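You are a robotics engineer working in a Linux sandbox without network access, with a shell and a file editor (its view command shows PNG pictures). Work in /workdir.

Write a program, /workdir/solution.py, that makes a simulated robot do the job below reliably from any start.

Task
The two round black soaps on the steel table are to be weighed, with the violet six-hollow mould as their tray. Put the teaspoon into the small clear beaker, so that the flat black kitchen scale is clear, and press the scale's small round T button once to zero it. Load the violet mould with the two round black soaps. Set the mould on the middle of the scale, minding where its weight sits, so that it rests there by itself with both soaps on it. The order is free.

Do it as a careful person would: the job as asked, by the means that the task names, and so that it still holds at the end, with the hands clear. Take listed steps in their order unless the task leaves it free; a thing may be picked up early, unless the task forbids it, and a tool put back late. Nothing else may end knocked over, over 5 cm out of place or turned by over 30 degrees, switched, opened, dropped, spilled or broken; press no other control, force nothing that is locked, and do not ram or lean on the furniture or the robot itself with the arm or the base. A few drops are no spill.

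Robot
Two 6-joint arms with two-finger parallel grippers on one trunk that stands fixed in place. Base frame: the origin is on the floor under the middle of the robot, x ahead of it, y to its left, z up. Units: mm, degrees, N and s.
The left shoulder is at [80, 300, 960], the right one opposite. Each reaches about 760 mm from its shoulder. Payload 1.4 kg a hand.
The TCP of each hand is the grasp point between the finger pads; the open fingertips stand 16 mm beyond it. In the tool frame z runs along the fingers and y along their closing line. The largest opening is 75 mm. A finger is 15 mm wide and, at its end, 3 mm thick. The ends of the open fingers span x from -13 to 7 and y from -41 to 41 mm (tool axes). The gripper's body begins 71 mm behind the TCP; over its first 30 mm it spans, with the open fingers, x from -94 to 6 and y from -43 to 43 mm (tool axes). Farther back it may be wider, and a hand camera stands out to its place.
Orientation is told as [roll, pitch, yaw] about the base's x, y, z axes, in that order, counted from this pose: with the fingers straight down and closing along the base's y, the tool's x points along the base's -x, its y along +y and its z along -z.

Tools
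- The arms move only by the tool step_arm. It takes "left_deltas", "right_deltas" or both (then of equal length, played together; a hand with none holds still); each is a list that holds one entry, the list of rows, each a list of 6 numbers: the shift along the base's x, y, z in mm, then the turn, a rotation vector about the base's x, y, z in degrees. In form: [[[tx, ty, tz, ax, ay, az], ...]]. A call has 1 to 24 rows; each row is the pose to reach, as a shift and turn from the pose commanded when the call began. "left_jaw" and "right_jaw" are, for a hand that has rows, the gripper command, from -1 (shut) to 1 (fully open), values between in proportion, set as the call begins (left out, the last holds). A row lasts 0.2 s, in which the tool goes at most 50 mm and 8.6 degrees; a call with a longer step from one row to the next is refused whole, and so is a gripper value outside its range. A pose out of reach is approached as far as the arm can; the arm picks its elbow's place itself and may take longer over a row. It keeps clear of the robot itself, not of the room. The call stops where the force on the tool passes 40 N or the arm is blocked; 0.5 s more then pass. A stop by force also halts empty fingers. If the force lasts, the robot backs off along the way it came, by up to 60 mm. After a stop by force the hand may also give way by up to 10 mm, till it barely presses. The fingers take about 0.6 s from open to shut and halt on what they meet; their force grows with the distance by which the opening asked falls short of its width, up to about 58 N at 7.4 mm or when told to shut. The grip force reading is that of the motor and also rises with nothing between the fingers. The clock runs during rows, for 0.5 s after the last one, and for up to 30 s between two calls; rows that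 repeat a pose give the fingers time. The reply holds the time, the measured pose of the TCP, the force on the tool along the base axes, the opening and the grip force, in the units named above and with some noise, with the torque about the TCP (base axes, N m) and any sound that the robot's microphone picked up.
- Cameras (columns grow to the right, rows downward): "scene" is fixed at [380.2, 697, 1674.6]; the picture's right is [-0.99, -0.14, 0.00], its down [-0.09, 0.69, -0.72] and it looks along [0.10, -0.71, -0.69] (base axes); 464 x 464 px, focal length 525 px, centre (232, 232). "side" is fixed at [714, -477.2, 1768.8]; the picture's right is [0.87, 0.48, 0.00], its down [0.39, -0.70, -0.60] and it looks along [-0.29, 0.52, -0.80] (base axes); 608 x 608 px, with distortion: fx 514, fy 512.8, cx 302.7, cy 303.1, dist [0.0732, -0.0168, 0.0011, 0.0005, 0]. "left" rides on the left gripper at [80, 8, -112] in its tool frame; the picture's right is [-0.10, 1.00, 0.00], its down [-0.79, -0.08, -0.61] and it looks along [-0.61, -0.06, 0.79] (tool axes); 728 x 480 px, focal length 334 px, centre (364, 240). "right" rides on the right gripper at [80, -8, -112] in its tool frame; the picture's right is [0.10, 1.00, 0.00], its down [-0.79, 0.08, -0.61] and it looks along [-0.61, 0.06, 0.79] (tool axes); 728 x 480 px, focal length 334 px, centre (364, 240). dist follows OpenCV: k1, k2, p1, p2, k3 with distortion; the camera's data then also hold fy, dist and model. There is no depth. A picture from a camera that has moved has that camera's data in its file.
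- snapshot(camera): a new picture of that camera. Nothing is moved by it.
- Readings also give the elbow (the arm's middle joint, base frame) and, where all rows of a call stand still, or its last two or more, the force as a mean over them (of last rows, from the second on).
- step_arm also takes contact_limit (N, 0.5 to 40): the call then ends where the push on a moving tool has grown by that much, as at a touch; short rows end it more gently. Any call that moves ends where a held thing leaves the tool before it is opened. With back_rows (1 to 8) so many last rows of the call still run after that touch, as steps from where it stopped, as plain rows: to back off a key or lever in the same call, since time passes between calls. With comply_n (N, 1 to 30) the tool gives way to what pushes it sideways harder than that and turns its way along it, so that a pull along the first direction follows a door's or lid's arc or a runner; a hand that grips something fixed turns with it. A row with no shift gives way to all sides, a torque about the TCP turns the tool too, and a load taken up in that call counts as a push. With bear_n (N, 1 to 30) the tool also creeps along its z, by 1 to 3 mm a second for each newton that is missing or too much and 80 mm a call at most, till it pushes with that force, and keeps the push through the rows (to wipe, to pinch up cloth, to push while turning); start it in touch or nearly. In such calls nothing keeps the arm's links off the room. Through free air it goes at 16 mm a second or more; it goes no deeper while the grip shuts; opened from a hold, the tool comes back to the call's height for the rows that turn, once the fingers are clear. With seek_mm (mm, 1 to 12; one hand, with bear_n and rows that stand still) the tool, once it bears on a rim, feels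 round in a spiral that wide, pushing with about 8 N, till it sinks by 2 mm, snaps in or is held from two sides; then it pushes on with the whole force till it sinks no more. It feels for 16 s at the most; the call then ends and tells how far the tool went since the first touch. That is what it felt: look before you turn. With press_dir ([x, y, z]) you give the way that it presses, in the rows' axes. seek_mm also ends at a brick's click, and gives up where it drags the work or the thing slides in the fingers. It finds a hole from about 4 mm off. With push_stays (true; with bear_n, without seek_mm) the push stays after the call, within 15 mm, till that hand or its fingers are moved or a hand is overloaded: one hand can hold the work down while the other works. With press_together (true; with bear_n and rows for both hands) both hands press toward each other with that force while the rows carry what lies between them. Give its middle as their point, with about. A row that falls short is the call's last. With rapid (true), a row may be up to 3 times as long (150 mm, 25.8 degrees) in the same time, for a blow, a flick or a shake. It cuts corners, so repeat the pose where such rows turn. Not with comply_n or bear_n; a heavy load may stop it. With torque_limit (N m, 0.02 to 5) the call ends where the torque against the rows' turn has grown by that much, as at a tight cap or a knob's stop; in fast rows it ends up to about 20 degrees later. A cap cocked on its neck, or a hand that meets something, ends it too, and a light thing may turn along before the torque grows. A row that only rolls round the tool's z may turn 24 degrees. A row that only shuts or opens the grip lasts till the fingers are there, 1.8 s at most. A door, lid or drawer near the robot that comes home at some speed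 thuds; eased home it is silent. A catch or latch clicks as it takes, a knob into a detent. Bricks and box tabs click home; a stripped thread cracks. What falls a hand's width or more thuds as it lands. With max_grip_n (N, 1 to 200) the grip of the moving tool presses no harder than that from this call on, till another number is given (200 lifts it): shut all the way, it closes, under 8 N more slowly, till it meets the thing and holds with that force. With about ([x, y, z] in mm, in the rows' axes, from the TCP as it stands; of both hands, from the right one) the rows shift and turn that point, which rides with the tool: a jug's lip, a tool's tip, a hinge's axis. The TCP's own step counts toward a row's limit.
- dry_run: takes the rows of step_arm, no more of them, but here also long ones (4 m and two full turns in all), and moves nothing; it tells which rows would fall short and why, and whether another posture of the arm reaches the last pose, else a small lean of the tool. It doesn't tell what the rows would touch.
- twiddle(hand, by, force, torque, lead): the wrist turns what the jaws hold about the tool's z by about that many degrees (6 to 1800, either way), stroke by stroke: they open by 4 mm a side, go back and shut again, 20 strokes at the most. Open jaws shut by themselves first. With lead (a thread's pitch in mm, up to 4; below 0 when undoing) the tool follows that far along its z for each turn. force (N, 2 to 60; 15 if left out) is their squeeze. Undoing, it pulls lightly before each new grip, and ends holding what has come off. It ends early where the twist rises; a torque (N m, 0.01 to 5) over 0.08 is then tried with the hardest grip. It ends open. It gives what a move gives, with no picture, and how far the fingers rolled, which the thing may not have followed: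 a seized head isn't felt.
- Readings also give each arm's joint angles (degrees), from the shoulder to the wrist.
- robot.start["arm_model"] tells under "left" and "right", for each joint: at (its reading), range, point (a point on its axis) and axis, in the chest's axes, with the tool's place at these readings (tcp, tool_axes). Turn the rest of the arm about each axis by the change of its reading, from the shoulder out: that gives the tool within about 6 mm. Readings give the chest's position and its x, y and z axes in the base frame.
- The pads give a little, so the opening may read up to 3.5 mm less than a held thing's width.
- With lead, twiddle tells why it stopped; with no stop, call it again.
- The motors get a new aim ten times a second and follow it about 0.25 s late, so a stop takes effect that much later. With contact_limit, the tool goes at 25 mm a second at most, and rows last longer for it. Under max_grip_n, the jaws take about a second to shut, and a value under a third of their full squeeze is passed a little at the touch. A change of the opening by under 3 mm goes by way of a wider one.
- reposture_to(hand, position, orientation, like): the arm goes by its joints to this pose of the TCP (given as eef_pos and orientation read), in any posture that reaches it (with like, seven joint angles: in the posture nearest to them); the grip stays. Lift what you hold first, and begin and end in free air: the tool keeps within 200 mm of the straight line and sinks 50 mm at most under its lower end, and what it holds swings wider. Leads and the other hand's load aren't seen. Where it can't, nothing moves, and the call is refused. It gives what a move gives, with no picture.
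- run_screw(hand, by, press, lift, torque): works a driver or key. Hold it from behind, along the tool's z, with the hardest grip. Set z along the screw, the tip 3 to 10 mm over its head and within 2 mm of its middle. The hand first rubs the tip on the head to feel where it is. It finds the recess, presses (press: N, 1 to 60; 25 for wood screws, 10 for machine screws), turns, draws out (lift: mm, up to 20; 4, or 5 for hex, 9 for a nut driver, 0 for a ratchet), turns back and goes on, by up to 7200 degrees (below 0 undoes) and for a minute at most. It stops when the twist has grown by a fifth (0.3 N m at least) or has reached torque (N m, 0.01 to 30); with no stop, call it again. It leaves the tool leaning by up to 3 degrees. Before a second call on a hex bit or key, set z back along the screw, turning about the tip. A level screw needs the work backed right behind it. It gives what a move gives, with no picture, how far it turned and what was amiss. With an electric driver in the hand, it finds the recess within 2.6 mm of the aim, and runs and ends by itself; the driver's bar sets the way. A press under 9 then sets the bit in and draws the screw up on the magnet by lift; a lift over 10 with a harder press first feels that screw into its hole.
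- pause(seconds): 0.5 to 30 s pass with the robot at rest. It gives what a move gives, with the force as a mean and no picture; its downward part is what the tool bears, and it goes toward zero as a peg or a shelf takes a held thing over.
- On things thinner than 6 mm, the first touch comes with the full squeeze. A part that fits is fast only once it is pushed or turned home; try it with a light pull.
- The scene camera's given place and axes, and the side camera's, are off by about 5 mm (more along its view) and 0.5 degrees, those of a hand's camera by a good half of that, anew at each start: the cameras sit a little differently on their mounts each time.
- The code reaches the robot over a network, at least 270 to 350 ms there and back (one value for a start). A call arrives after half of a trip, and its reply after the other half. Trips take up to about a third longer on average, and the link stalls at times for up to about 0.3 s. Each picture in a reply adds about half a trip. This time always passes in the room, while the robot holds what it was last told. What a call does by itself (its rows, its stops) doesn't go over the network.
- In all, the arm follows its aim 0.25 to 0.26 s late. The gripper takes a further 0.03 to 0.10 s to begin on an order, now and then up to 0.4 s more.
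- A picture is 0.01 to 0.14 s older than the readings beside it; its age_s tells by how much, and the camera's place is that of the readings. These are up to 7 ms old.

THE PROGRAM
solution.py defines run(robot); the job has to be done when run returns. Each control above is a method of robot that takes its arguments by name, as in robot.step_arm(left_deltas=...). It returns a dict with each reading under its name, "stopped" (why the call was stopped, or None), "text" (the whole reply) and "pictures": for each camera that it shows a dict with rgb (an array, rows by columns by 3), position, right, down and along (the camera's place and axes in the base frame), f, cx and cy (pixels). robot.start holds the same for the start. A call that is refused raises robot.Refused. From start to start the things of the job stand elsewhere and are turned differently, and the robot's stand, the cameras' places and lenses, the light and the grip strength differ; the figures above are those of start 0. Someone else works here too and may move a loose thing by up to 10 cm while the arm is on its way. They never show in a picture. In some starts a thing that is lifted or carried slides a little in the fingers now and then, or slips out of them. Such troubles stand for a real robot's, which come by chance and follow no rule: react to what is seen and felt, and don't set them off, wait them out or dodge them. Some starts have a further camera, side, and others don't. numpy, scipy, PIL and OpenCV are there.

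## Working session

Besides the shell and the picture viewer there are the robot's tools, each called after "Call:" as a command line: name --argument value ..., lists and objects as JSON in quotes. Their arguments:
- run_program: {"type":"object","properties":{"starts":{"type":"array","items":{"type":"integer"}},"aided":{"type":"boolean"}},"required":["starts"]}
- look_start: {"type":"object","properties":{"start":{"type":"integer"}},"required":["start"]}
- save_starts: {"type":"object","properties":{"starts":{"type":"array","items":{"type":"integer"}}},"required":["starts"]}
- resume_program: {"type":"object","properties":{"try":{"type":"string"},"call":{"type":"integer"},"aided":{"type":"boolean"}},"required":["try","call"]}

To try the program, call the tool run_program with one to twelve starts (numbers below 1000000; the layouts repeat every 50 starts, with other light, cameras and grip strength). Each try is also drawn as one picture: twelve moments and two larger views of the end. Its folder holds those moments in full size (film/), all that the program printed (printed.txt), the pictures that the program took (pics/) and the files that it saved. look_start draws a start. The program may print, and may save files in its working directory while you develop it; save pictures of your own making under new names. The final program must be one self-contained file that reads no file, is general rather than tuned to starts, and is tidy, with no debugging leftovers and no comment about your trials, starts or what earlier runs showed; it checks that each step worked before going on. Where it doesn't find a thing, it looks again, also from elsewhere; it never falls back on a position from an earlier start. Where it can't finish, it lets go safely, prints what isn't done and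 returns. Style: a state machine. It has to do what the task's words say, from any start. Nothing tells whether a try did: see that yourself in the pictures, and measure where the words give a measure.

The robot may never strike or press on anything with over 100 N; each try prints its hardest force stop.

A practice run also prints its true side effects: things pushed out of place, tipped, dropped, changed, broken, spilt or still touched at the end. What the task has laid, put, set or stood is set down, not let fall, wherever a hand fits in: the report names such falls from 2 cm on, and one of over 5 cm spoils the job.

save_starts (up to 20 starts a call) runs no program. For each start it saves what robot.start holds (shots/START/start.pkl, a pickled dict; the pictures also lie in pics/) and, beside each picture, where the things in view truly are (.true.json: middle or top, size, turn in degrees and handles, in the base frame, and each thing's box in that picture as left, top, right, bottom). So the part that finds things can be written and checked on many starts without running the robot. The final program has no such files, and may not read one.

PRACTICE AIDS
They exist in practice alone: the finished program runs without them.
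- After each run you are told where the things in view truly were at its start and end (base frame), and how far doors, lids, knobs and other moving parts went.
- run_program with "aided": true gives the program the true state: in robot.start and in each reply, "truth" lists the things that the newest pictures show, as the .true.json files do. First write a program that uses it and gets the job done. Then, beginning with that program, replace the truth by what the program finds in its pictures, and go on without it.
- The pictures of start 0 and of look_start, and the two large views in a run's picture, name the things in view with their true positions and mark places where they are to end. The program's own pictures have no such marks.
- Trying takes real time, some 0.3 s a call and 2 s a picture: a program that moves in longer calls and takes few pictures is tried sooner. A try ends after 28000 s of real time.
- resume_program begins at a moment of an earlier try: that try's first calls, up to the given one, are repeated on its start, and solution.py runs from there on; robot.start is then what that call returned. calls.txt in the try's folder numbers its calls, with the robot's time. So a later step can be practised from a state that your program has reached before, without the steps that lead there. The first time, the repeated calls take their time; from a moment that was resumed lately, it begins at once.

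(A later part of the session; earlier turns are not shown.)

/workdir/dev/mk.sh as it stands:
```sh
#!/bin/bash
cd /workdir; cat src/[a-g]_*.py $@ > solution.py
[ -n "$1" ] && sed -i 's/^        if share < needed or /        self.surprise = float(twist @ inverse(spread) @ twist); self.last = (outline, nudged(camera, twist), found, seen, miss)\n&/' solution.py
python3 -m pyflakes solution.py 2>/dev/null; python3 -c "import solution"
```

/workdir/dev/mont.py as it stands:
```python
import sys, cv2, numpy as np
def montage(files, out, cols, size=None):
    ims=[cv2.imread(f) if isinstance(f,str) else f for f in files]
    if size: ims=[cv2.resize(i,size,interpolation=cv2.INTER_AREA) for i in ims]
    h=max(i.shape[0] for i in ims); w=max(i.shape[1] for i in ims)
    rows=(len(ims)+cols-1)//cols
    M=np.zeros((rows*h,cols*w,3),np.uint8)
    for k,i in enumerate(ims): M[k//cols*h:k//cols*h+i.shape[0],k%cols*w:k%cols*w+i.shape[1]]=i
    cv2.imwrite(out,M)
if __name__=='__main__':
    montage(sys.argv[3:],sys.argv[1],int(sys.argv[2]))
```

```bash
cd /workdir/runs/047_start251/pics; python3 /workdir/dev/mont.py /workdir/dev/m.png 2 189_right.png 191_right.png 215_right.png 217_right.png; cat /workdir/src/d_things.py
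```

```text
# ---------------------------------------------------------------- what the things look like
# Each outline is in the thing's frame and depends on where the eye is in that frame.

HOLLOWS = [(x, y) for x in (-40.5, 40.5) for y in (-79, 0, 79)]
MOULD_EDGES = [Edges.chain(rounded_box([0, 0, 30], 86, 125.5, 12), None, "violet", 6)] + [
    Edges.chain(ring([x, y, 30], 33)[::-1], None, "violet", 7) for x, y in HOLLOWS]
SCALE_RIM = Edges.chain(rounded_box([0, 0, 18], 110, 85, 20), None, "black", 5, slack=0.4)
SCALE_DISPLAY = Edges.chain(rounded_box([-86.5, 0, 18], 12.5, 31, 1), None, "green", 3, weight=2.0)
BEAKER_EDGES = [Edges.chain(ring([0, 0, z], r), None, "dark", 3.5, ridge=True, slack=0.8)
                for r, z in ((34.8, 95), (24, 0.5))]

#                         along, half width, height
SPOON_SHAPE = np.array([[-69, 3.0, 3], [-65, 4.6, 3], [-55, 4.8, 3], [-40, 4.3, 3.5], [-30, 3.9, 5], [0, 2.8, 10],
                        [18, 2.5, 13], [25, 4, 11], [32, 11, 10], [40, 14, 9.5], [48, 14.5, 9], [58, 12.5, 8],
                        [66, 7.5, 7], [70, 2, 7]])
OVERTURNED_SPOON_SHAPE = np.c_[SPOON_SHAPE[:, :2], 16 - SPOON_SHAPE @ [0.07, 0, 1]]


def mould_outline(eye):
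    return MOULD_EDGES


def scale_outline(eye):
    return [SCALE_RIM.only(((eye - SCALE_RIM.points) * SCALE_RIM.normals).sum(1) < 10), SCALE_DISPLAY]


def beaker_outline(eye):
    return BEAKER_EDGES


def soap_outline(eye):
    """The far top edge and the flanks; on the near side the soap merges with its mirror image."""
    toward = heading(eye)
    aside = np.degrees(np.arccos(32.3 / max(np.hypot(*eye[:2]), 33)))
    outline = [Edges.chain(ring([0, 0, 21], 31.7, toward + aside, toward + 360 - aside), None, "black", 2.5, slack=1.2)]
    for angle in (toward - aside, toward + aside):
        out = spin(2, angle) @ X
        outline.append(Edges.chain([32.3 * out + 2 * Z, 32.3 * out + 20 * Z], out, "black", 3, slack=0.6))
    return outline


def spoon_outline(eye, shape=SPOON_SHAPE):
    rim = np.vstack([shape * [1, -1, 1], shape[::-1]])
    return [Edges.chain(rim, None, "light", 3, slack=0.6 + 1.5 * (1 - unit(eye)[2]) ** 2)]


def spoon_stencils(R):
    """For the bowl and each third of the handle: weights on a 2 mm grid, above 0 on the spoon and below 0 round it."""
    along, across = np.tensordot(R.T[:2, :2], 2 * np.mgrid[-44:45, -44:45], 1)
    outside = np.hypot(np.maximum(np.abs(across) - np.interp(along, *SPOON_SHAPE.T[:2]), 0),
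                       np.maximum(np.abs(along) - 70, 0))
    for k in range(4):
        part = np.digitize(along, [22, -8, -38]) == k
        on, around = part & (outside < 2), part & (outside > 7) & (outside < 15)
        yield on / on.sum() - 1.5 * around / around.sum()


def spoon_lines():
    """Points along the spoon, as many on its bowl as on its handle, and then along four lines just outside it."""
    along = np.r_[-66:21:6, 36:65:2]
    half, height = (np.interp(along, SPOON_SHAPE[:, 0], column) for column in SPOON_SHAPE.T[1:])
    return [np.c_[along, 0 * along, height - 2] + (half[:, None] + 6) * out for out in (0 * Y, Y, -Y, Z, -Z)]


Kind = namedtuple("Kind", "outline yaws cell score share mark", defaults=[None])
KINDS = {"mould": Kind(mould_outline, np.arange(-90, 90, 3), 3.0, 0.35, 0.5),
         "scale": Kind(scale_outline, np.arange(-180, 180, 4), 3.0, 0.45, 0.55),
         "beaker": Kind(beaker_outline, [0], 1.5, 0.33, 0.45),
         "soap": Kind(soap_outline, [0], 2.0, 0.55, 0.6, ("orange", 21, 22)),
         "spoon": Kind(spoon_outline, np.arange(-180, 180, 4), 1.5, 0.5, 0.45)}
OVERTURNED = {"soap": KINDS["soap"]._replace(mark=None),
              "spoon": KINDS["spoon"]._replace(outline=partial(spoon_outline, shape=OVERTURNED_SPOON_SHAPE))}
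SOAPS = ("soap 1", "soap 2")
THINGS = ("mould", "scale", *SOAPS, "beaker", "spoon")
PAN = np.array([18.0, 0, 18])
BUTTON = np.array([-86.0, -55, 21])


def kind_of(name):
    return name.split()[0]


def footprint(kind):
    """Points round and under a thing's foot, in its frame."""
    half_x, half_y, radius, _ = SIZES[kind]
    rim = Edges.chain(rounded_box([0, 0, 0], half_x, half_y, radius), None, None, 10).points
    return np.vstack([rim * share for share in (1, 0.8, 0.6, 0.4, 0.2)])


def body_balls(name):
    """Points round the foot and the top of a thing, in its frame."""
    half_x, half_y, radius, height = SIZES[kind_of(name)]
    foot = Edges.chain(rounded_box([0, 0, 0], half_x, half_y, radius), None, None, 16).points
    return np.pad(np.vstack([foot, foot + height * Z]), ((0, 0), (0, 1)))
```

View /workdir/dev/m.png

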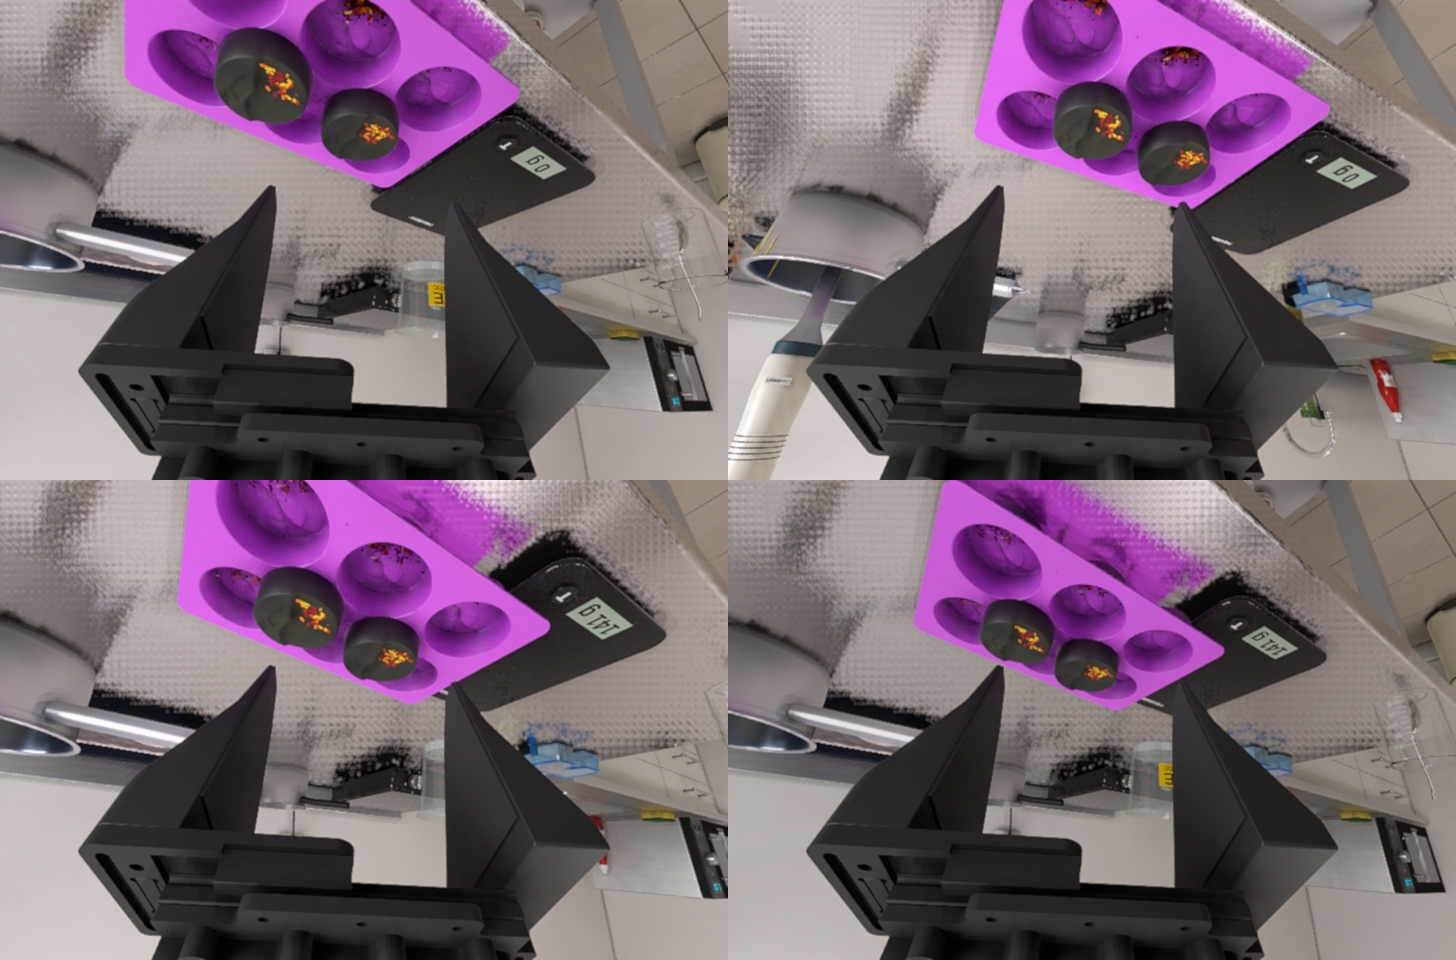

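```bash
cd /workdir; dev/mk.sh dev/debug.py; wc -l solution.py
```

```text
1969 solution.py
```

Call:
run_program --starts '[251]'

```text
start 251: the program ran to its end; ended at 297 s after 171 calls; force stops 0; side effects: none; picture: runs/048_start251/film.png
truly, at the start (base frame, mm): teaspoon middle [622.0, 109.0, 925.0], turned -156.0 degrees; lab beaker middle [455.0, 442.0, 947.0], turned 13.0 degrees; kitchen scale tare button middle [484.0, 95.0, 919.0], slid to -0.0 (shut 0.0, open 2.0); round charcoal soap middle [480.0, -280.0, 912.0], turned -90.0 degrees; left violet soap mould middle [520.0, -80.0, 915.0], turned 0.0 degrees; round charcoal soap middle [600.0, -280.0, 912.0], turned -90.0 degrees; kitchen scale pan top [588.0, 150.0, 918.0], turned -90.0 degrees; kitchen scale middle [570.0, 150.0, 909.0], turned -90.0 degrees
truly, at the end (base frame, mm): teaspoon middle [472.0, 429.0, 969.0], turned 133.0 degrees; lab beaker middle [455.0, 441.0, 947.0], turned 13.0 degrees; kitchen scale tare button middle [484.0, 95.0, 919.0], slid to -0.0 (shut 0.0, open 2.0); round charcoal soap middle [601.0, 110.0, 960.0], turned -51.0 degrees; left violet soap mould middle [585.0, 147.0, 933.0], turned 10.0 degrees; round charcoal soap middle [586.0, 187.0, 960.0], turned -52.0 degrees; kitchen scale pan top [588.0, 150.0, 918.0], turned -90.0 degrees; kitchen scale middle [570.0, 150.0, 909.0], turned -90.0 degrees
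truly, parts that move: kitchen scale tare button slides from 0 (shut) to 2 (open) mm: -0 at the start, -0 to 2 on the way, -0 at the end
insert_spoon: row 7 steps farther than a row can; nothing moved
Done.
```

```bash
cd /workdir; grep -n -B14 -A22 "recover" runs/048_start251/log.txt | cut -c1-200 | head -70; cat src/a_core.py | sed -n '/^class Arm/,$p'
```

```text
130- 103.5 c55    l 3r [527. 184. 938.] tilt 14 miss [ 1.2 -0.2  5.2] 0.3 w 25.5 F 7 mg 12 T
131- 105.5 c56    l 2r [528. 184. 937.] tilt 15 miss [ 1.8 -0.4  7.9] 1.1 w 18.2 F 7 mg 13 T
132- 108.2 c57    l jaw 0 -> 7.1
133- 109.8 c58    l 3r [528. 183. 963.] tilt 15 miss [ 0.2 -0.3  1.8] 0.3 w 7.1 F 6 mg 10 
134- 109.8 c58 ===== insert_spoon 
135- 118.3 c60    l 32r [ 462.  435. 1121.] tilt 90 miss [1.  1.  2.9] 0.8 w 7.1 F 2 mg 9 
136- 118.3 c61   pic 20 scene
137- 118.3 c62   pic 21 side
138- 118.3 c62    not swung bowl [ 461.8  437.8 1044.6] []
139- 118.3 c62       ok beaker 54/93=0.58 s0 
140- 120.7 c63    l 1r [ 462.  434. 1117.] tilt 90 miss [ 0.2 -0.2 -1.5] 0.3 w 7.1 F 3 mg 9 
141- 123.5 c64    l 9r [ 459.  436. 1010.] tilt 90 miss [ 0.1 -0.9  0.3] 0.9 w 7.1 F 2 mg 8 
142- 124.8 c65    l 1r [ 460.  437. 1009.] tilt 90 miss [ 0.7  0.6 -0.4] 0.6 w 7.1 F 1 mg 8 T
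143- 127.1 c66    l jaw 32 -> 32.1
144: 127.1 c66 ===== recover row 7 steps farther than a row can; nothing moved
145- 132.7 c67    l 21r [ 291.  335. 1069.] tilt 15 miss [ 0.3 -0.6  0.4] 0.7 w 74.9 F 5 mg 2 
146- 132.7 c68   pic 22 scene
147- 132.7 c69   pic 23 side
148- 132.7 c69       ok mould 311/311=1.00 s0 
149- 132.7 c69       ok scale 115/133=0.86 s1 
150- 132.7 c69       ok soap 1 47/52=0.90 s0 
151- 132.7 c69       ok soap 2 40/52=0.77 s0 
152- 132.7 c69       ok beaker 63/105=0.60 s0 
153- 132.7 c69       ok mould 311/311=1.00 s0 
154- 132.7 c69       ok scale 97/133=0.73 s1 
155- 132.7 c69       ok soap 1 52/52=1.00 s0 
156- 132.7 c69       ok soap 2 52/52=1.00 s0 
157- 132.7 c69       ok beaker 57/105=0.54 s0 
158- 132.7 c69 ===== check_beaker 
159- 132.7 c70   pic 24 scene
160- 132.7 c71   pic 25 side
161- 132.7 c71  -- find beaker
162- 136.9 c72    l 4r [ 381.  411. 1086.] tilt 25 miss [-0.4  0.2 -0.7] 0.3 w 74.9 F 4 mg 6 
163- 136.9 c73   pic 26 left
164- 136.9 c73       ok scale 45/49=0.92 s1 
165- 136.9 c73       ok beaker 82/105=0.78 s0 
166- 136.9 c73    in beaker True 0.442
class Arm:
    """One arm: where its hand truly is, and moves that make up for the friction of its joints."""

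    FRICTION = np.array([0.18, 0.55, 0.42, 0.36, 0.28, 0.26])
    STIFFNESS = np.array([80.0, 80, 80, 10, 10, 10])
    PLAY = [0.6, 0.6, 0.6, 0.1, 0.1, 0.12]
    SAG = [0.7, 0.7, 1.6, 1.0]

    def __init__(self, robot, belief, hand):
        self.robot, self.belief, self.hand = robot, belief, hand
        self.chain = Chain(robot.start, hand)
        self.read(robot.start)
        self.aim, self.lag = self.q, np.zeros(6)
        self.load, self.held, self.parked = NO_LOAD, None, False
        self.mount, self.reply, self.clicks = None, None, 0
        belief.set(hand + " joints", 0, [1.0, 1.0, 1.0, 2.0, 2.2, 2.8])
        belief.set(hand + " base", 0, [4, 4, 3, 0.3, 0.3, 0.1])
        belief.set(hand + " sag", self.SAG, [0.6, 1.0, 1.0, 1.0])
        belief.set(hand + " tool", 0, [1.5, 1.5, 1.5])
        belief.set(hand + " play", 0, self.PLAY)
        belief.set(hand + " mount", 0, [3, 3, 3, 0.25, 0.25, 0.25])
        self.errors = [hand + part for part in (" joints", " base", " sag", " tool", " play")]

    def read(self, reply):
        roll, pitch, yaw = reply[self.hand + "_orientation"]
        self.reading = pose(reply[self.hand + "_eef_pos"],
                            spin(2, yaw) @ spin(1, pitch) @ spin(0, roll) @ spin(1, 180))
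        self.q = self.chain.joints(self.reading)
        self.width = reply[self.hand + "_gripper_width"]

    def true_pose(self, q=None, x=None):
        q = self.q if q is None else q
        joints, base, sag, tool, play = (self.belief.get(name, x) for name in self.errors)
        arms = apply(self.chain.tool(q), [-43, 0, -110])[..., None, :] - self.chain.skeleton(q)
        plane = spin(2, q[..., 0])
        swing_axis = (plane @ spin(1, q[..., 1:4].sum(-1)))[..., 0]
        bend = np.zeros(q.shape)
        bend[..., 1:4] = (arms[..., :3, :] * plane[..., None, :, 0]).sum(-1) / [1000, 1000, 200] * sag[:3]
        bend[..., 4] = (np.cross(arms[..., 3, :], -Z) * swing_axis).sum(-1) / 200 * sag[3]
        T = shifted(self.chain.tool(q + joints + bend), -self.chain.base)
        return nudged(pose(self.chain.base + base[:3], turn(base[3:])) @ T @ pose(tool), play)

    def joints_for(self, target, rounds=3):
        """The joint readings at which the hand truly is at the target."""
        q = self.chain.joints(target)
        for _ in range(rounds):
            q = self.chain.joints(target @ inverse(self.true_pose(q)) @ self.chain.tool(q))
        return q

    def margin(self, targets):
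        return self.chain.margin(self.joints_for(targets, 1))

    def raised(self, T, height, margin=4.0):
        """The pose T higher up, and drawn in toward the shoulder as far as the joints ask for."""
        inward = unit((self.chain.base - T[:3, 3]) * [1, 1, 0])
        poses = shifted(T, height * Z + np.arange(0, 2 * height, 3)[:, None] * inward)
        return poses[np.minimum(self.margin(poses), margin).argmax()]

    def step(self, rows, **options):
        if "jaw" in options:
            options[self.hand + "_jaw"] = float(np.clip(options.pop("jaw") / 37.5 - 1, -1, 1))
        before, self.parked = self.reading, False
        self.reply = self.robot.step_arm(**{self.hand + "_deltas": [np.round(rows, 3).tolist()]}, **options)
        self.read(self.reply)
        self.clicks += "click" in self.reply["text"]
        way = twist_between(before, self.reading)
        keep = np.exp(-(np.linalg.norm(way[:3]) + 4 * np.linalg.norm(way[3:])) / 150)
        self.belief.fade(self.hand + " play", keep, self.PLAY)
        return self.reply["stopped"]

    def droop(self, q):
        """How far the load in the hand bends each joint."""
        weight, centre = self.load
        steps = np.vstack([np.zeros(6), np.eye(6) * 0.01])
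        heights = apply(self.chain.tool(q + steps), centre)[:, 2]
        return weight * np.degrees(np.degrees((heights[1:] - heights[0]) / 10)) / self.STIFFNESS

    def rows_to(self, aims):
        """The aims, with more between them where a step is too long for one row."""
        rows = [self.aim]
        for aim in aims:
            way = twist_between(*self.chain.tool(np.array([rows[-1], aim])))
            rows += list(np.linspace(rows[-1], aim, int(length(way) / 44) + 2)[1:])
        return rows[1:]

    def follow(self, path, touching=False, **options):
        """Play joint readings, one a row. Tells why the arm was stopped, if it was.

        Each joint is sent ahead by its friction and its droop. What still remains
        in free air is made up for from then on."""
        last, lag, aims = self.q, self.lag, []
        for q in path:
            share = np.clip((q - last) / 0.08, -1, 1)
            lag, last = lag + share ** 2 * (np.sign(share) * self.FRICTION - lag), q
            aims.append(self.chain.within(q + lag + self.droop(q), 1.0))
        aims = self.rows_to(aims)
        for first in range(0, len(aims), 23):
            part, begin = aims[first:first + 23], self.chain.tool(self.aim)
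            stopped = self.step([twist_between(begin, self.chain.tool(aim)) for aim in part + part[-1:]], **options)
            if stopped:
                self.aim, self.lag = self.q, np.zeros(6)
                return stopped
            self.aim = part[-1]
        lag = self.aim - self.droop(self.q) - self.q
        self.lag = np.clip(lag, -self.FRICTION, self.FRICTION)
        if not touching:
            self.aim = self.aim - 0.8 * (lag - self.lag)
        return None

    def line_to(self, target, speed):
        """Joint readings along the straight way to a true pose, at so many mm a row."""
        begin, end = self.reading, self.joints_for(target)
        if self.chain.margin(end) < -4:
            raise Setback(f"the {self.hand} hand does not reach that far")
        end = self.chain.tool(end)
        return self.chain.joints(poses_between(begin, end, int(length(twist_between(begin, end)) / speed) + 2)[1:])

    def go(self, path, **options):
        stopped = self.follow(path, **options)
        if stopped:
            raise Setback(f"the {self.hand} arm was stopped: {stopped}")

    def move(self, target, speed, **options):
        self.go(self.line_to(target, speed), **options)

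    def settle(self, target, speed=20.0, within=1.2):
        for _ in range(4):
            self.move(target, speed)
            miss = twist_between(self.true_pose(), target)
            if np.linalg.norm(miss[:3]) < within and np.linalg.norm(miss[3:]) < 1.2:
                break

    def set_jaw(self, width, **options):
        self.step([np.zeros(6)] * 5, jaw=width, **options)
```

```bash
cd /workdir; cat src/f_plans.py
```

```text
# ---------------------------------------------------------------- plans
# A grip is the hand's pose in the frame of the thing that it takes.

Handling = namedtuple("Handling", "opening squeeze widths near weight climb")
HANDLING = {"spoon": Handling(26, 15, (1.0, 11), 10, 0.25, 0), "soap": Handling(75, 30, (58, 68), 27, 0.9, 140),
            "mould": Handling(56, 200, (12, 27), 27, 1.2, 0), "beaker": Handling(26, 15, (0.5, 12), 25, 0.8, 20)}
HOVER = 50


def grounded(grips, width):
    """The grips at the height at which fingers that are this far apart touch the ground."""
    lowest = apply(grips, fingertip_balls(width)[:, :3])[..., 2].min(1) - 1.5
    return shifted(grips, -lowest[:, None] * Z)


def spoon_holds(overturned):
    """Ways to hold the spoon, their costs in firmness, how low it lies there (0 to 1), and which are on its handle.

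    Fingers that lean to the side or close askew hardly catch the handle's low end."""
    along, flip, pitch, lean = combinations([-5, -20, -30, -40], [0, 180], np.linspace(-20, 55, 11), range(-20, 21, 10))
    holds = grounded(pinch(along[:, None] * X, spin(0, lean) @ hand_turn(flip, pitch), [0, 0, 12]), 9)
    low = np.interp(along, [-40, -30, -20, -5], [0, 0, 0, 0.2] if overturned else [1, 0.35, 0.1, 0])
    costs = 2 * low + 2 * (along > -10) + (1 + 2 * low) * (lean / 7) ** 2 + (np.maximum(pitch - 35, 0) / 6) ** 2
    return holds, costs + 12 * (low * np.abs(lean) > 6) * (pitch > 10), low, along < -10


def rolled(hold, overturned):
    """The spoon is bent: once it has rolled onto its edge in leaning fingers, its bowl swings aside and up."""
    lean = np.degrees(np.arctan(hold.frame[1, 2] / hold.frame[1, 1]))
    if abs(lean) < 5 or overturned:
        raise Setback("the spoon has rolled in the fingers")
    pivot = apply(inverse(hold.frame), 12 * Z)
    return hold.swung(hold.frame @ pinch(pivot, spin(2, -11 * np.sign(lean)) @ spin(1, -6), pivot))


def spoon_drops(beaker, holds):
    """For each hold: hand poses with the spoon, bowl down, over the beaker and in it, and what each costs."""
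    toward, lean, roll = combinations(np.arange(0, 360, 45), [0, 10, 20], np.arange(0, 360, 15))
    toward, lean, roll = (v[(lean > 0) | (toward == 0)] for v in (toward, lean, roll))
    R = spin(2, toward) @ spin(1, 90 - lean) @ spin(0, roll)
    inside = pinch(beaker + (7 + 40 * np.cos(np.radians(lean)))[:, None] * Z, R, [30, 0, 8]) @ holds[:, None]
    short_by = np.maximum(apply(holds, 12 * Z)[:, 0] + 40, 0) * 0.45
    above = pinch(beaker + 142 * Z, R, [48, 0, 8]) @ holds[:, None]
    return above, shifted(inside, short_by[:, None, None] * Z), (lean / 10) ** 2


def insertions(world, arm, holds):
    above, inside, cost = spoon_drops(world.place("beaker")[:3, 3], holds)
    return above, inside, cost + strain(arm, world.room("spoon"), whole_hand(26), above, inside)


def plan_insertion(world, arm):
    """The poses of the hand that holds the spoon: over the beaker, and with the spoon standing in it."""
    above, inside, costs = (each[0] for each in insertions(world, arm, inverse(arm.held.frame)[None]))
    if not np.isfinite(costs.min()):
        raise Setback("the beaker is out of reach with this grip")
    return above[costs.argmin()], inside[costs.argmin()]


def relay_spots(world):
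    """Poses in which the spoon may be laid down on the scale, clear of its edges and its button."""
    x, y, yaw = combinations(np.arange(-60, 61, 30), np.arange(-50, 51, 25), np.arange(0, 360, 15))
    spots = pose(np.c_[x, y, 0 * x + 18], spin(2, yaw))
    spine = apply(spots, np.linspace([-66, 0, 0], [58, 0, 0], 7))
    safe = (gap_to(SIZES["scale"], spine - 999 * Z) < -8) & (np.linalg.norm(spine - BUTTON, axis=-1) > 32)
    return world.place("scale") @ spots[safe.all(1)]


def plan_spoon(world, failed):
    """If it can be taken: the arm, its grip and opening, how it then holds the spoon, and where it lays it down.

    The last is None if that hold gets it into the beaker. Fingers that close askew turn the spoon.
    Grips like those that have failed are less welcome."""
    holds, firmness, low, on_handle = spoon_holds(world.overturned("spoon"))
    arms, room, spots = list(world.arms.values()), world.room("spoon"), relay_spots(world)
    glass = Room(-np.inf, [(world.place("beaker"), "beaker")])

    def strains(poses, width):
        costs = np.stack([strain(arm, room, hand_balls(width), poses, shifted(poses, 25 * Z)) for arm in arms], -2)
        near = np.isfinite(costs).any(-2)
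        gaps = np.full(near.shape, np.inf)
        gaps[near] = np.min([glass.gap(shifted(poses[near], up * Z), whole_hand(width)) for up in (0, 15, 30)], 0)
        return costs + np.maximum(18 - gaps[..., None, :], 0) ** 2 / 4

    finish = np.full((len(arms), len(holds)), np.inf)
    finish[:, on_handle] = [insertions(world, arm, holds[on_handle])[2].min(1) for arm in arms]
    onward, on_spots = finish, strains(spots[:, None] @ holds, 24)
    for _ in range(3):
        relaid = 12 + on_spots + (on_spots + firmness + onward).min((1, 2))[:, None, None]
        onward = np.minimum(finish, relaid.min(0))
    best = (np.inf,)
    for skew in (0, -15, 15, -30, 30, -45, 45):
        opening = HANDLING["spoon"].opening + 10 * ("spoon" in world.faint) + 0.4 * abs(skew)
        grips = pose(R=spin(2, skew)) @ grounded(holds, opening)
        costs = strains(world.place("spoon") @ grips, opening) + firmness + (1 + 12 * low) * (skew / 13) ** 2
        costs += relaid.min(0) if skew else onward
        tips = apply(inverse(world.place("scale")) @ world.place("spoon") @ grips, fingertip_balls(opening)[:, :3])
        costs += 2 * np.maximum(16 - np.linalg.norm(tips - BUTTON, axis=-1).min(1), 0)
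        for grip in failed:
            costs += 5 * (np.abs(grips - grip)[:, :3, :3].max((1, 2)) < 0.12)
        a, g = np.unravel_index(costs.argmin(), costs.shape)
        if costs[a, g] < best[0]:
            spot = None if not skew and finish[a, g] <= onward[a, g] else spots[relaid[:, a, g].argmin()]
            best = costs[a, g], arms[a], grips[g], opening, holds[g], spot
    return best[1:]


def on_tray(world, name):
    """Where a soap is in the mould's frame, with x pointing away from the robot."""
    mould = world.place("mould")
    return apply(inverse(mould @ facing_robot(mould)), world.place(name)[:3, 3])


def stray_soaps(world):
    """The soaps that have not been laid near a crossing of the mould's middle rib, where two are in balance."""
    places = {name: on_tray(world, name) for name in SOAPS}
    return [name for name, (x, y, _) in places.items()
            if np.hypot(x - 10, abs(y) - 39.5) > 22 or name in world.as_fallen]


def soap_spot(world, name):
    """How well a soap can be placed on the mould's middle rib, beside the other one, and where."""
    mould = world.place("mould") @ facing_robot(world.place("mould"))
    other = SOAPS[1 - SOAPS.index(name)]
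    there = on_tray(world, other)
    if not world.on_mould(other):
        there = np.array([10, np.copysign(39.5, there[1]), 30])
    spots = np.linspace([10, -79, 30], [10, 79, 30], 17)
    crowding = np.maximum(77 - np.linalg.norm((spots - there)[:, :2], axis=1), 0)
    costs = 10 * crowding + 0.4 * np.abs(spots[:, 1] + there[1]) + np.abs(np.abs(spots[:, 1]) - 39.5)
    return costs.min(), apply(mould, spots[costs.argmin()])


def plan_soap(world, name, spot):
    """The arm, its grip and the soap's pose on the spot."""
    turned, tilt = np.meshgrid(np.arange(-75, 76, 5), np.arange(15, 61, 5))
    room, frame, best = world.room(name), world.place(name), (np.inf,)
    for arm in world.arms.values():
        ends = [pinch(16.5 * Z, hand_turn(heading(point - arm.chain.base) + turned, tilt), [-2, 0, 8])
                for point in (frame[:3, 3], spot)]
        ends = [frame @ pose(R=spin(2, -heading(frame[:3, 0]))) @ ends[0], shifted(ends[1], spot)]
        take, leave = (strain(arm, room, whole_hand(75), T, shifted(T, HOVER * Z)) + np.abs(turned) / 30 for T in ends)
        costs = take.min(1) + leave.min(1) + np.abs(tilt[:, 0] - 28) / 8
        k = costs.argmin()
        if costs[k] < best[0]:
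            grip = inverse(frame) @ ends[0][k, take[k].argmin()]
            best = costs[k], arm, grip, ends[1][k, leave[k].argmin()] @ inverse(grip)
    if not np.isfinite(best[0]):
        raise Setback(f"no hand can bring {name} to the mould")
    return best[1:]


def facing_robot(mould):
    """The turn of the mould's frame, none or half, after which its x points away from the robot."""
    return pose(R=spin(2, 0 if mould[0, 0] > 0 else 180))


def crowding(mould, beakers):
    """By how much a beaker at each of these places lacks 12 mm of room beside the mould."""
    return np.maximum(12 + SIZES["beaker"][0] - gap_to(SIZES["mould"], apply(inverse(mould), beakers) - 999 * Z), 0)


def plan_mould(world, goals, cost, *ignored):
    """The arm, its grip on a wall between two hollows and the best of these goals for the mould."""
    mould, balls, best = world.place("mould"), whole_hand(56), (np.inf,)
    wall, tilt = combinations([-39.5, 39.5], np.arange(40, 61, 5))
    grips = facing_robot(mould) @ pose(np.c_[0 * wall - 46.5, wall, 0 * wall + 25], hand_turn(0, tilt))
    goals = goals @ facing_robot(mould)
    take, leave = mould @ grips, goals @ grips[:, None]
    before, after = world.room("mould", "spoon", *ignored), world.room("mould", "spoon", *SOAPS, *ignored)
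    for arm in world.arms.values():
        costs = cost + (np.abs(tilt - 48) / 5 + strain(arm, before, balls, take, shifted(take, HOVER * Z)))[:, None]
        costs += strain(arm, after, balls, leave, shifted(leave, 25 * Z))
        g, k = np.unravel_index(costs.argmin(), costs.shape)
        if costs[g, k] < best[0]:
            best = costs[g, k], arm, grips[g], goals[k]
    if not np.isfinite(best[0]):
        raise Setback("no hand can move the mould to its place")
    return best[1:]


def plan_weighing(world, beaker_stays=True):
    """The plan that brings the mould onto the middle of the pan."""
    aside, yaw = combinations(np.arange(0, -31, -3), np.arange(0, 51, 5))
    goals = world.place("scale") @ pose(PAN + np.c_[0 * aside - 2, aside, 0 * aside], spin(2, yaw))
    cost, lack = np.abs(aside) * 0.7 + np.abs(yaw - 10) / 10, crowding(goals, world.place("beaker")[:3, 3])
    if beaker_stays:
        return plan_mould(world, goals, cost + 1.5 * lack + 99 * (lack > 12))
    return plan_mould(world, goals, cost + 0.2 * lack, "beaker", *SOAPS)


def plan_unloading(world, home):
    """The plan that brings the mould back to the table, near its home and clear of the scale."""
    x, y, yaw = combinations(np.arange(-40, 41, 20), np.arange(-20, 21, 10), np.arange(-20, 21, 10))
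    goals = home @ facing_robot(home) @ pose(np.c_[x, y, 0 * x], spin(2, yaw))
    lack = np.maximum(15 - world.over("scale", apply(goals, footprint("mould"))).min(1), 0)
    lack += crowding(goals, world.place("beaker")[:3, 3])
    return plan_mould(world, goals, np.hypot(x, y) / 20 + np.abs(yaw) / 10 + 5 * lack)


def way_past_button(world, arm, grip, goal):
    """A pose by way of which the mould gets to the goal, as little over the T button as the arm's reach allows."""
    begin, scale = world.place("mould"), world.place("scale")
    ahead = np.arange(0, 71, 10)
    stops = shifted(poses_between(begin, goal, 6)[1:-1, None], ahead[:, None] * scale[:3, 0])
    costs = ahead / 40 + strain(arm, world.room("mould", *SOAPS), whole_hand(20), shifted(stops @ grip, 40 * Z))
    for index in np.ndindex(costs.shape):
        way = np.vstack([poses_between(begin, stops[index], 12), poses_between(stops[index], goal, 12)])
        beside = gap_to(SIZES["mould"], apply(inverse(way), apply(scale, BUTTON)) - 999 * Z)
        costs[index] += np.clip(10 - beside, 0, 15).mean() + crowding(way, world.place("beaker")[:3, 3]).max()
    return stops[np.unravel_index(costs.argmin(), costs.shape)]


def beaker_spot(world, home):
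    """A better pose, near its home, for a beaker that is in the way of the mould or of a fallen spoon, else None."""
    beaker = world.place("beaker")
    shifts = np.vstack([0 * Z] + [ring(home - beaker[:3, 3], radius)[:-1:4] * [1, 1, 0] for radius in range(0, 39, 4)])
    spots = beaker[:3, 3] + shifts
    costs = 0.2 * np.linalg.norm(shifts, axis=1) + 0.5 * np.maximum(spots[:, 0] - max(home[0], 640), 0)
    costs += 3 * crowding(plan_weighing(world, beaker_stays=False)[2], spots)
    costs += 3 * np.maximum(45 - world.over("scale", spots), 0)
    if "spoon" in world.known & world.fallen:
        costs += np.maximum(110 - np.linalg.norm((spots - world.place("spoon")[:3, 3])[:, :2], axis=1), 0)
    return shifted(beaker, shifts[costs.argmin()]) if costs.min() < costs[0] - 18 else None


def plan_beaker(world, home):
    """For a beaker that is in the way and can be moved: the arm, its grip on the rim and the beaker's new pose."""
    side, turned, tilt = combinations([-1, 1], np.arange(-60, 61, 10), np.arange(10, 61, 5))
    frame, goal, best = world.place("beaker"), beaker_spot(world, home), (np.inf,)
    for arm in world.arms.values() if goal is not None else ():
        toward = heading(frame[:3, 3] - arm.chain.base) - heading(frame[:3, 0]) + turned
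        grips = pinch(spin(2, toward) @ Y * 33.5 * side[:, None] + 84 * Z, hand_turn(toward, tilt), [-2, 0, 8])
        costs = np.abs(turned) / 30 + tilt / 8 + strain(
            arm, world.room("beaker"), whole_hand(26), frame @ grips, shifted(frame @ grips, 20 * Z), goal @ grips)
        if costs.min() < best[0]:
            best = costs.min(), arm, grips[costs.argmin()], goal
    return best[1:]


def plan_button(world):
    """The arm, and the pose in the scale's frame in which its shut fingertips touch the T button."""
    turned, tilt = combinations(np.arange(-45, 46, 15), np.arange(10, 51, 5))
    scale, best = world.place("scale"), (np.inf,)
    for arm in world.arms.values():
        toward = heading(apply(scale, BUTTON) - arm.chain.base) - heading(scale[:3, 0]) + turned
        touches = pinch(BUTTON, hand_turn(toward, tilt), [5, 0, 16])
        T = scale @ touches
        costs = np.abs(turned) / 30 + tilt / 5 + strain(arm, world.room(), hand_balls(0), T, shifted(T, HOVER * Z))
        if costs.min() < best[0]:
            best = costs.min(), arm, touches[costs.argmin()]
    if not np.isfinite(best[0]):
        raise Setback("no hand reaches the T button")
    return best[1:]
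```

```bash
cd /workdir; sed -n '1,/^class Arm/p' src/a_core.py; cat src/c_room.py; grep -l "steps farther" runs/*/printed.txt
```

```text
"""Weigh two soaps in their mould: clear the scale, zero it, load the mould and set it on the pan.

Units are mm, degrees and N. Poses are 4 x 4 matrices in the base frame.
"""
from collections import Counter, namedtuple
from functools import lru_cache, partial
from itertools import product

import cv2
import numpy as np
from scipy.ndimage import map_coordinates
from scipy.optimize import linprog

HANDS = ("left", "right")
X, Y, Z = np.eye(3)
NO_LOAD = (0.0, np.zeros(3))


class Setback(Exception):
    """A step did not work out. Names the things whose places are in doubt since."""

    def __init__(self, why, *doubted):
        super().__init__(why)
        self.doubted = doubted


# ---------------------------------------------------------------- geometry

def unit(v):
    return v / (np.linalg.norm(v, axis=-1, keepdims=True) + 1e-12)


def heading(v):
    return np.degrees(np.arctan2(v[..., 1], v[..., 0]))


def spin(axis, angle):
    """Rotations about the base axis 0, 1 or 2; the angle may be an array."""
    a = np.radians(np.asarray(angle, float))
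    i, j = (axis + 1) % 3, (axis + 2) % 3
    R = np.zeros(a.shape + (3, 3))
    R[..., axis, axis] = 1
    R[..., i, i] = R[..., j, j] = np.cos(a)
    R[..., j, i] = np.sin(a)
    R[..., i, j] = -np.sin(a)
    return R


def turn(vector):
    return cv2.Rodrigues(np.radians(np.asarray(vector, float)))[0]


def turn_vector(R):
    w = np.array([R[2, 1] - R[1, 2], R[0, 2] - R[2, 0], R[1, 0] - R[0, 1]]) / 2
    return unit(w) * np.degrees(np.arctan2(np.linalg.norm(w), (np.trace(R) - 1) / 2))


def pose(p=(0, 0, 0), R=np.eye(3)):
    p, R = np.asarray(p, float), np.asarray(R, float)
    T = np.zeros(np.broadcast_shapes(p.shape[:-1], R.shape[:-2]) + (4, 4))
    T[..., :3, :3], T[..., :3, 3], T[..., 3, 3] = R, p, 1
    return T


def inverse(T):
    return np.linalg.inv(T)


def apply(T, points):
    return np.asarray(points, float) @ np.swapaxes(T[..., :3, :3], -1, -2) + (
        T[..., None, :3, 3] if np.ndim(points) > 1 else T[..., :3, 3])


def shifted(T, shift):
    return pose(T[..., :3, 3] + shift, T[..., :3, :3])


def nudged(T, twist):
    """T shifted and turned (about its own origin) along the base axes."""
    return pose(T[..., :3, 3] + twist[:3], turn(twist[3:]) @ T[..., :3, :3])


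def twist_between(A, B):
    return np.r_[B[:3, 3] - A[:3, 3], turn_vector(B[:3, :3] @ A[:3, :3].T)]


def poses_between(A, B, count):
    return np.array([nudged(A, twist_between(A, B) * share) for share in np.linspace(0, 1, count)])


def length(twist):
    """How long a move is, in mm of shift or in as much turn as takes the same time."""
    return max(np.linalg.norm(twist[:3]), 5.5 * np.linalg.norm(twist[3:]))


def pinch(point, R, inner):
    """The pose with the turn R that brings one of its own points to the given point."""
    return pose(point - (R @ np.asarray(inner, float)[..., None])[..., 0], R)


def hand_turn(azimuth, tilt, roll=0.0):
    """Fingers leaning by tilt from straight down toward azimuth, rolled about their length."""
    return spin(2, azimuth) @ spin(1, 180 - np.asarray(tilt, float)) @ spin(2, roll)


# ---------------------------------------------------------------- the arm's kinematics

class Chain:
    """Closed-form kinematics: base yaw, three pitch joints, side swing and roll."""

    def __init__(self, start, hand):
        model = start["arm_model"][hand]
        used = [i for i, axis in enumerate(model["axis"]) if np.any(axis)]
        points = np.array(model["point"])[used] + start["chest position"]
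        axes = unit(np.array(model["axis"])[used])
        tool = pose(np.add(model["tcp"], start["chest position"]), np.array(model["tool_axes"]).T)
        wrist = points[5] + axes[5] * ((points[4] - points[5]) @ axes[5])
        self.base = np.r_[points[0, :2], points[1, 2]]
        self.offset = np.linalg.norm(points[1, :2] - points[0, :2])
        self.links = np.linalg.norm(np.diff([points[1], points[2], points[3], wrist], axis=0), axis=1)
        self.wrist = apply(inverse(tool), wrist) * [1, 0, 1]
        q = self.joints(tool)
        self.limits = np.array(model["range"])[used] + (q - np.array(model["at"])[used])[:, None]
        spans = np.diff(self.limits[4:]) / 2
        self.limits[0], self.limits[2, 0], self.limits[4:] = (-120, 120), 10, np.hstack([-spans, spans])

    def skeleton(self, q):
        """Shoulder, elbow, wrist pitch joint and wrist centre."""
        pitch = np.radians(np.cumsum(q[..., 1:4], axis=-1))
        zero = np.zeros(q.shape[:-1] + (1,))
        out = self.offset + np.concatenate([zero, np.cumsum(self.links * np.sin(pitch), -1)], -1)
        up = np.concatenate([zero, np.cumsum(self.links * np.cos(pitch), -1)], -1)
        yaw = np.radians(q[..., :1])
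        return self.base + np.stack([out * np.cos(yaw), out * np.sin(yaw), up], -1)

    def tool(self, q):
        R = spin(2, q[..., 0]) @ spin(1, q[..., 1:4].sum(-1)) @ spin(0, q[..., 4]) @ spin(2, q[..., 5])
        return pose(self.skeleton(q)[..., 3, :] - R @ self.wrist, R)

    def joints(self, T):
        w = apply(T, self.wrist) - self.base
        yaw = heading(w)
        M = spin(2, -yaw) @ T[..., :3, :3]
        pitch = np.arctan2(M[..., 0, 2], M[..., 2, 2])
        pitch = np.where(pitch < -1, pitch + 2 * np.pi, pitch)
        a, b, c = self.links
        out = np.hypot(w[..., 0], w[..., 1]) - self.offset - c * np.sin(pitch)
        up = w[..., 2] - c * np.cos(pitch)
        bend = (out ** 2 + up ** 2 - a * a - b * b) / (2 * a * b)
        elbow = np.arccos(np.clip(bend, -1, 1))
        shoulder = np.arctan2(out, up) - np.arctan2(b * np.sin(elbow), a + b * np.cos(elbow))
        side = -np.arcsin(np.clip(M[..., 1, 2], -1, 1))
        roll = np.arctan2(M[..., 1, 0], M[..., 1, 1])
        elbow_or_gap = np.where(bend > 1, 1 - bend, elbow)
        return np.stack([yaw, *np.degrees([shoulder, elbow_or_gap, pitch - shoulder - elbow, side, roll])], -1)

    def within(self, q, margin):
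        return np.clip(q, self.limits[:, 0] + margin, self.limits[:, 1] - margin)

    def margin(self, q):
        """Degrees left to the nearest joint limit; a nearly straight elbow counts as near."""
        room = np.minimum(q - self.limits[:, 0], self.limits[:, 1] - q)
        return (room * [1, 1, 0.4, 1, 1, 1]).min(-1)


# ---------------------------------------------------------------- what is believed about the world

class Belief:
    """A Kalman filter over the errors of arms and cameras and the poses of the things."""

    def __init__(self):
        self.x, self.P, self.part = np.zeros(0), np.zeros((0, 0)), {}

    def set(self, name, mean, sigma):
        if name not in self.part:
            self.part[name] = np.arange(len(self.x), len(self.x) + len(sigma))
            self.x = np.pad(self.x, (0, len(sigma)))
            self.P = np.pad(self.P, (0, len(sigma)))
        i = self.part[name]
        self.x[i] = mean
        self.P[i, :] = self.P[:, i] = 0
        self.P[i, i] = np.square(sigma)

    def get(self, name, x=None):
        return (self.x if x is None else x)[self.part[name]]

    def fade(self, name, keep, sigma):
        i = self.part[name]
        self.x[i] *= keep
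        self.P[i, :] *= keep
        self.P[:, i] *= keep
        self.P[i, i] += (1 - keep ** 2) * np.square(sigma)

    def loosen(self, name, sigma):
        i = self.part[name][:len(sigma)]
        self.P[i, i] += np.square(sigma)

    def slope(self, function, names):
        """Jacobian of a pose-valued function of the state, as twists."""
        H, T = np.zeros((6, len(self.x))), function(self.x)
        for i in np.concatenate([self.part[name] for name in names]):
            x = self.x.copy()
            x[i] += 0.01
            H[:, i] = twist_between(T, function(x)) / 0.01
        return H

    def update(self, H, spread, twist, information):
        gain = self.P @ H.T @ inverse(spread)
        self.x = self.x + gain @ twist
        self.P = self.P - gain @ (spread - inverse(information + inverse(spread))) @ gain.T
        self.P = (self.P + self.P.T) / 2


class Arm:


# ---------------------------------------------------------------- keeping clear

#         half length, half width, corner radius, height
SIZES = {"scale": (110, 85, 20, 18), "mould": (86, 125.5, 12, 30), "beaker": (37, 37, 37, 95),
         "soap": (32.5, 32.5, 32.5, 24), "spoon": (70, 14, 14, 14), "handle": (58, 58, 58, 135)}
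HOLLOWED = {"beaker": {"wall": 4}, "handle": {"floor": 90}}


def gap_to(size, points, wall=np.inf, floor=-np.inf):
    """Signed distance from points, in a thing's frame, to the upright prism that holds it, or to its wall."""
    half_x, half_y, radius, height = size
    dx, dy = np.abs(points[..., 0]) - half_x + radius, np.abs(points[..., 1]) - half_y + radius
    aside = np.hypot(np.maximum(dx, 0), np.maximum(dy, 0)) + np.minimum(np.maximum(dx, dy), 0) - radius
    aside, above = np.maximum(aside, -aside - wall), np.maximum(points[..., 2] - height, floor - points[..., 2])
    return np.hypot(np.maximum(aside, 0), np.maximum(above, 0)) + np.minimum(np.maximum(aside, above), 0)


def beads(first, last, count):
    """A row of balls, each given as x, y, z, radius."""
    return np.linspace(first, last, count)


def fingertip_balls(width):
    return np.array([[x, side * (width / 2 + 1.5), z, 1.5] for side in (-1, 1)
                     for x, z in ((5.5, 14.5), (-5, 14.5), (5.5, 2), (-15, 2))])


def hand_balls(width):
    """The hand behind its fingertips, with its camera and wrist."""
    half = width / 2
    side = np.vstack([beads([4, half + 3, -10, 3], [-2, half + 13, -52, 10], 4),
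                      beads([-21, half + 3, -10, 3], [-30, half + 5, -22, 4], 2),
                      beads([-45, half + 6, -34, 6], [-84, half + 8, -56, 10], 3),
                      beads([-14, 28, -78, 22], [-74, 28, -78, 22], 3)])
    return np.vstack([side, side * [1, -1, 1, 1], beads([-44, 0, -115, 45], [-44, 0, -175, 48], 2),
                      beads([25, 0, -102, 9], [62, 0, -112, 9], 3), beads([88, -6, -118, 15], [88, 6, -118, 15], 2)])


class Room:
    """The table and the things on it, each a frame and a kind."""

    def __init__(self, table, solids):
        self.table, self.solids = table, [(inverse(frame), kind) for frame, kind in solids]

    def distance(self, points):
        least = points[..., 2] - self.table
        for into, kind in self.solids:
            inside = points @ into[:3, :3].T + into[:3, 3]
            least = np.minimum(least, gap_to(SIZES[kind], inside, **HOLLOWED.get(kind, {})))
        return least

    def gap(self, T, balls):
        """Least distance to anything from balls that ride on the poses T."""
        return (self.distance(apply(T, balls[:, :3])) - balls[:, 3]).min(-1)


def moved_balls(T, balls):
    return np.c_[apply(T, balls[:, :3]), balls[:, 3]]


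def combinations(*choices):
    return [column.ravel() for column in np.meshgrid(*choices, indexing="ij")]


def whole_hand(width):
    return np.vstack([fingertip_balls(width), hand_balls(width)])


def joint_line(arm, first, last, speed):
    """Joint readings after first up to last, at about so many mm a row."""
    poses = arm.chain.tool(np.linspace(first, last, 9))
    longest = max(length(twist_between(a, b)) for a, b in zip(poses, poses[1:]))
    return np.linspace(first, last, int(8 * longest / speed) + 2)[1:]


def route(arm, goal, room, balls, speed):
    """The joint readings along the shortest way to a true pose that keeps well clear."""
    def stops(T):
        return [[]] + [[arm.chain.within(arm.joints_for(arm.raised(T, by)), 2.5)] for by in (30, 60, 110, 180)]

    end, best = arm.chain.within(arm.joints_for(goal), 1.5), (-np.inf, None)
    for first, second in product(stops(arm.true_pose()), stops(goal)):
        corners = [arm.q, *first, *second, end]
        path = np.vstack([joint_line(arm, a, b, speed) for a, b in zip(corners, corners[1:])])
        gaps = room.gap(arm.true_pose(np.vstack([arm.q, path])), balls)
        steps = np.arange(len(gaps))
        wanted = np.minimum(28, np.minimum(gaps[0] + 8 * steps, gaps[-1] + 8 * steps[::-1]))
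        merit = (gaps - wanted).min() - 0.15 * len(path)
        if merit > best[0]:
            best = merit, path
    return best[1]


def strain(arm, room, balls, *poses):
    """For each set of hand poses: 0 if all are easy, more near a joint's end or a thing, inf if one can't be."""
    margin = np.min([arm.margin(T) for T in poses], 0)
    gap, near = np.zeros(margin.shape), margin > 2
    gap[near] = np.min([room.gap(T[near], balls) for T in poses], 0)
    return np.where(gap > 2, np.maximum(8 - margin, 0) + np.maximum(10 - gap, 0), np.inf)


def viewpoint(arm, point, room, balls, swing, distance):
    """A hand pose whose camera has the point in the clear part of its picture, from about swing to the side."""
    turned, tilt, away = combinations(np.arange(-60, 61, 15), np.arange(0, 46, 5), distance + np.arange(-40, 281, 40))
    R = hand_turn(heading(point - arm.chain.base) + turned, tilt)
    T = pinch(point, R, [80, 0, -112] + away[:, None] * unit(np.array([-0.35, 0, 1])))
    cost = np.abs(turned - swing) * 0.6 + np.abs(tilt - 12) + np.abs(away - distance) * 0.15
    cost += 50 * np.maximum(5 - arm.margin(T), 0) + 10 * np.maximum(35 - room.gap(T, balls), 0)
    return T[cost.argmin()]
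runs/016_start4/printed.txt
runs/048_start251/printed.txt
```

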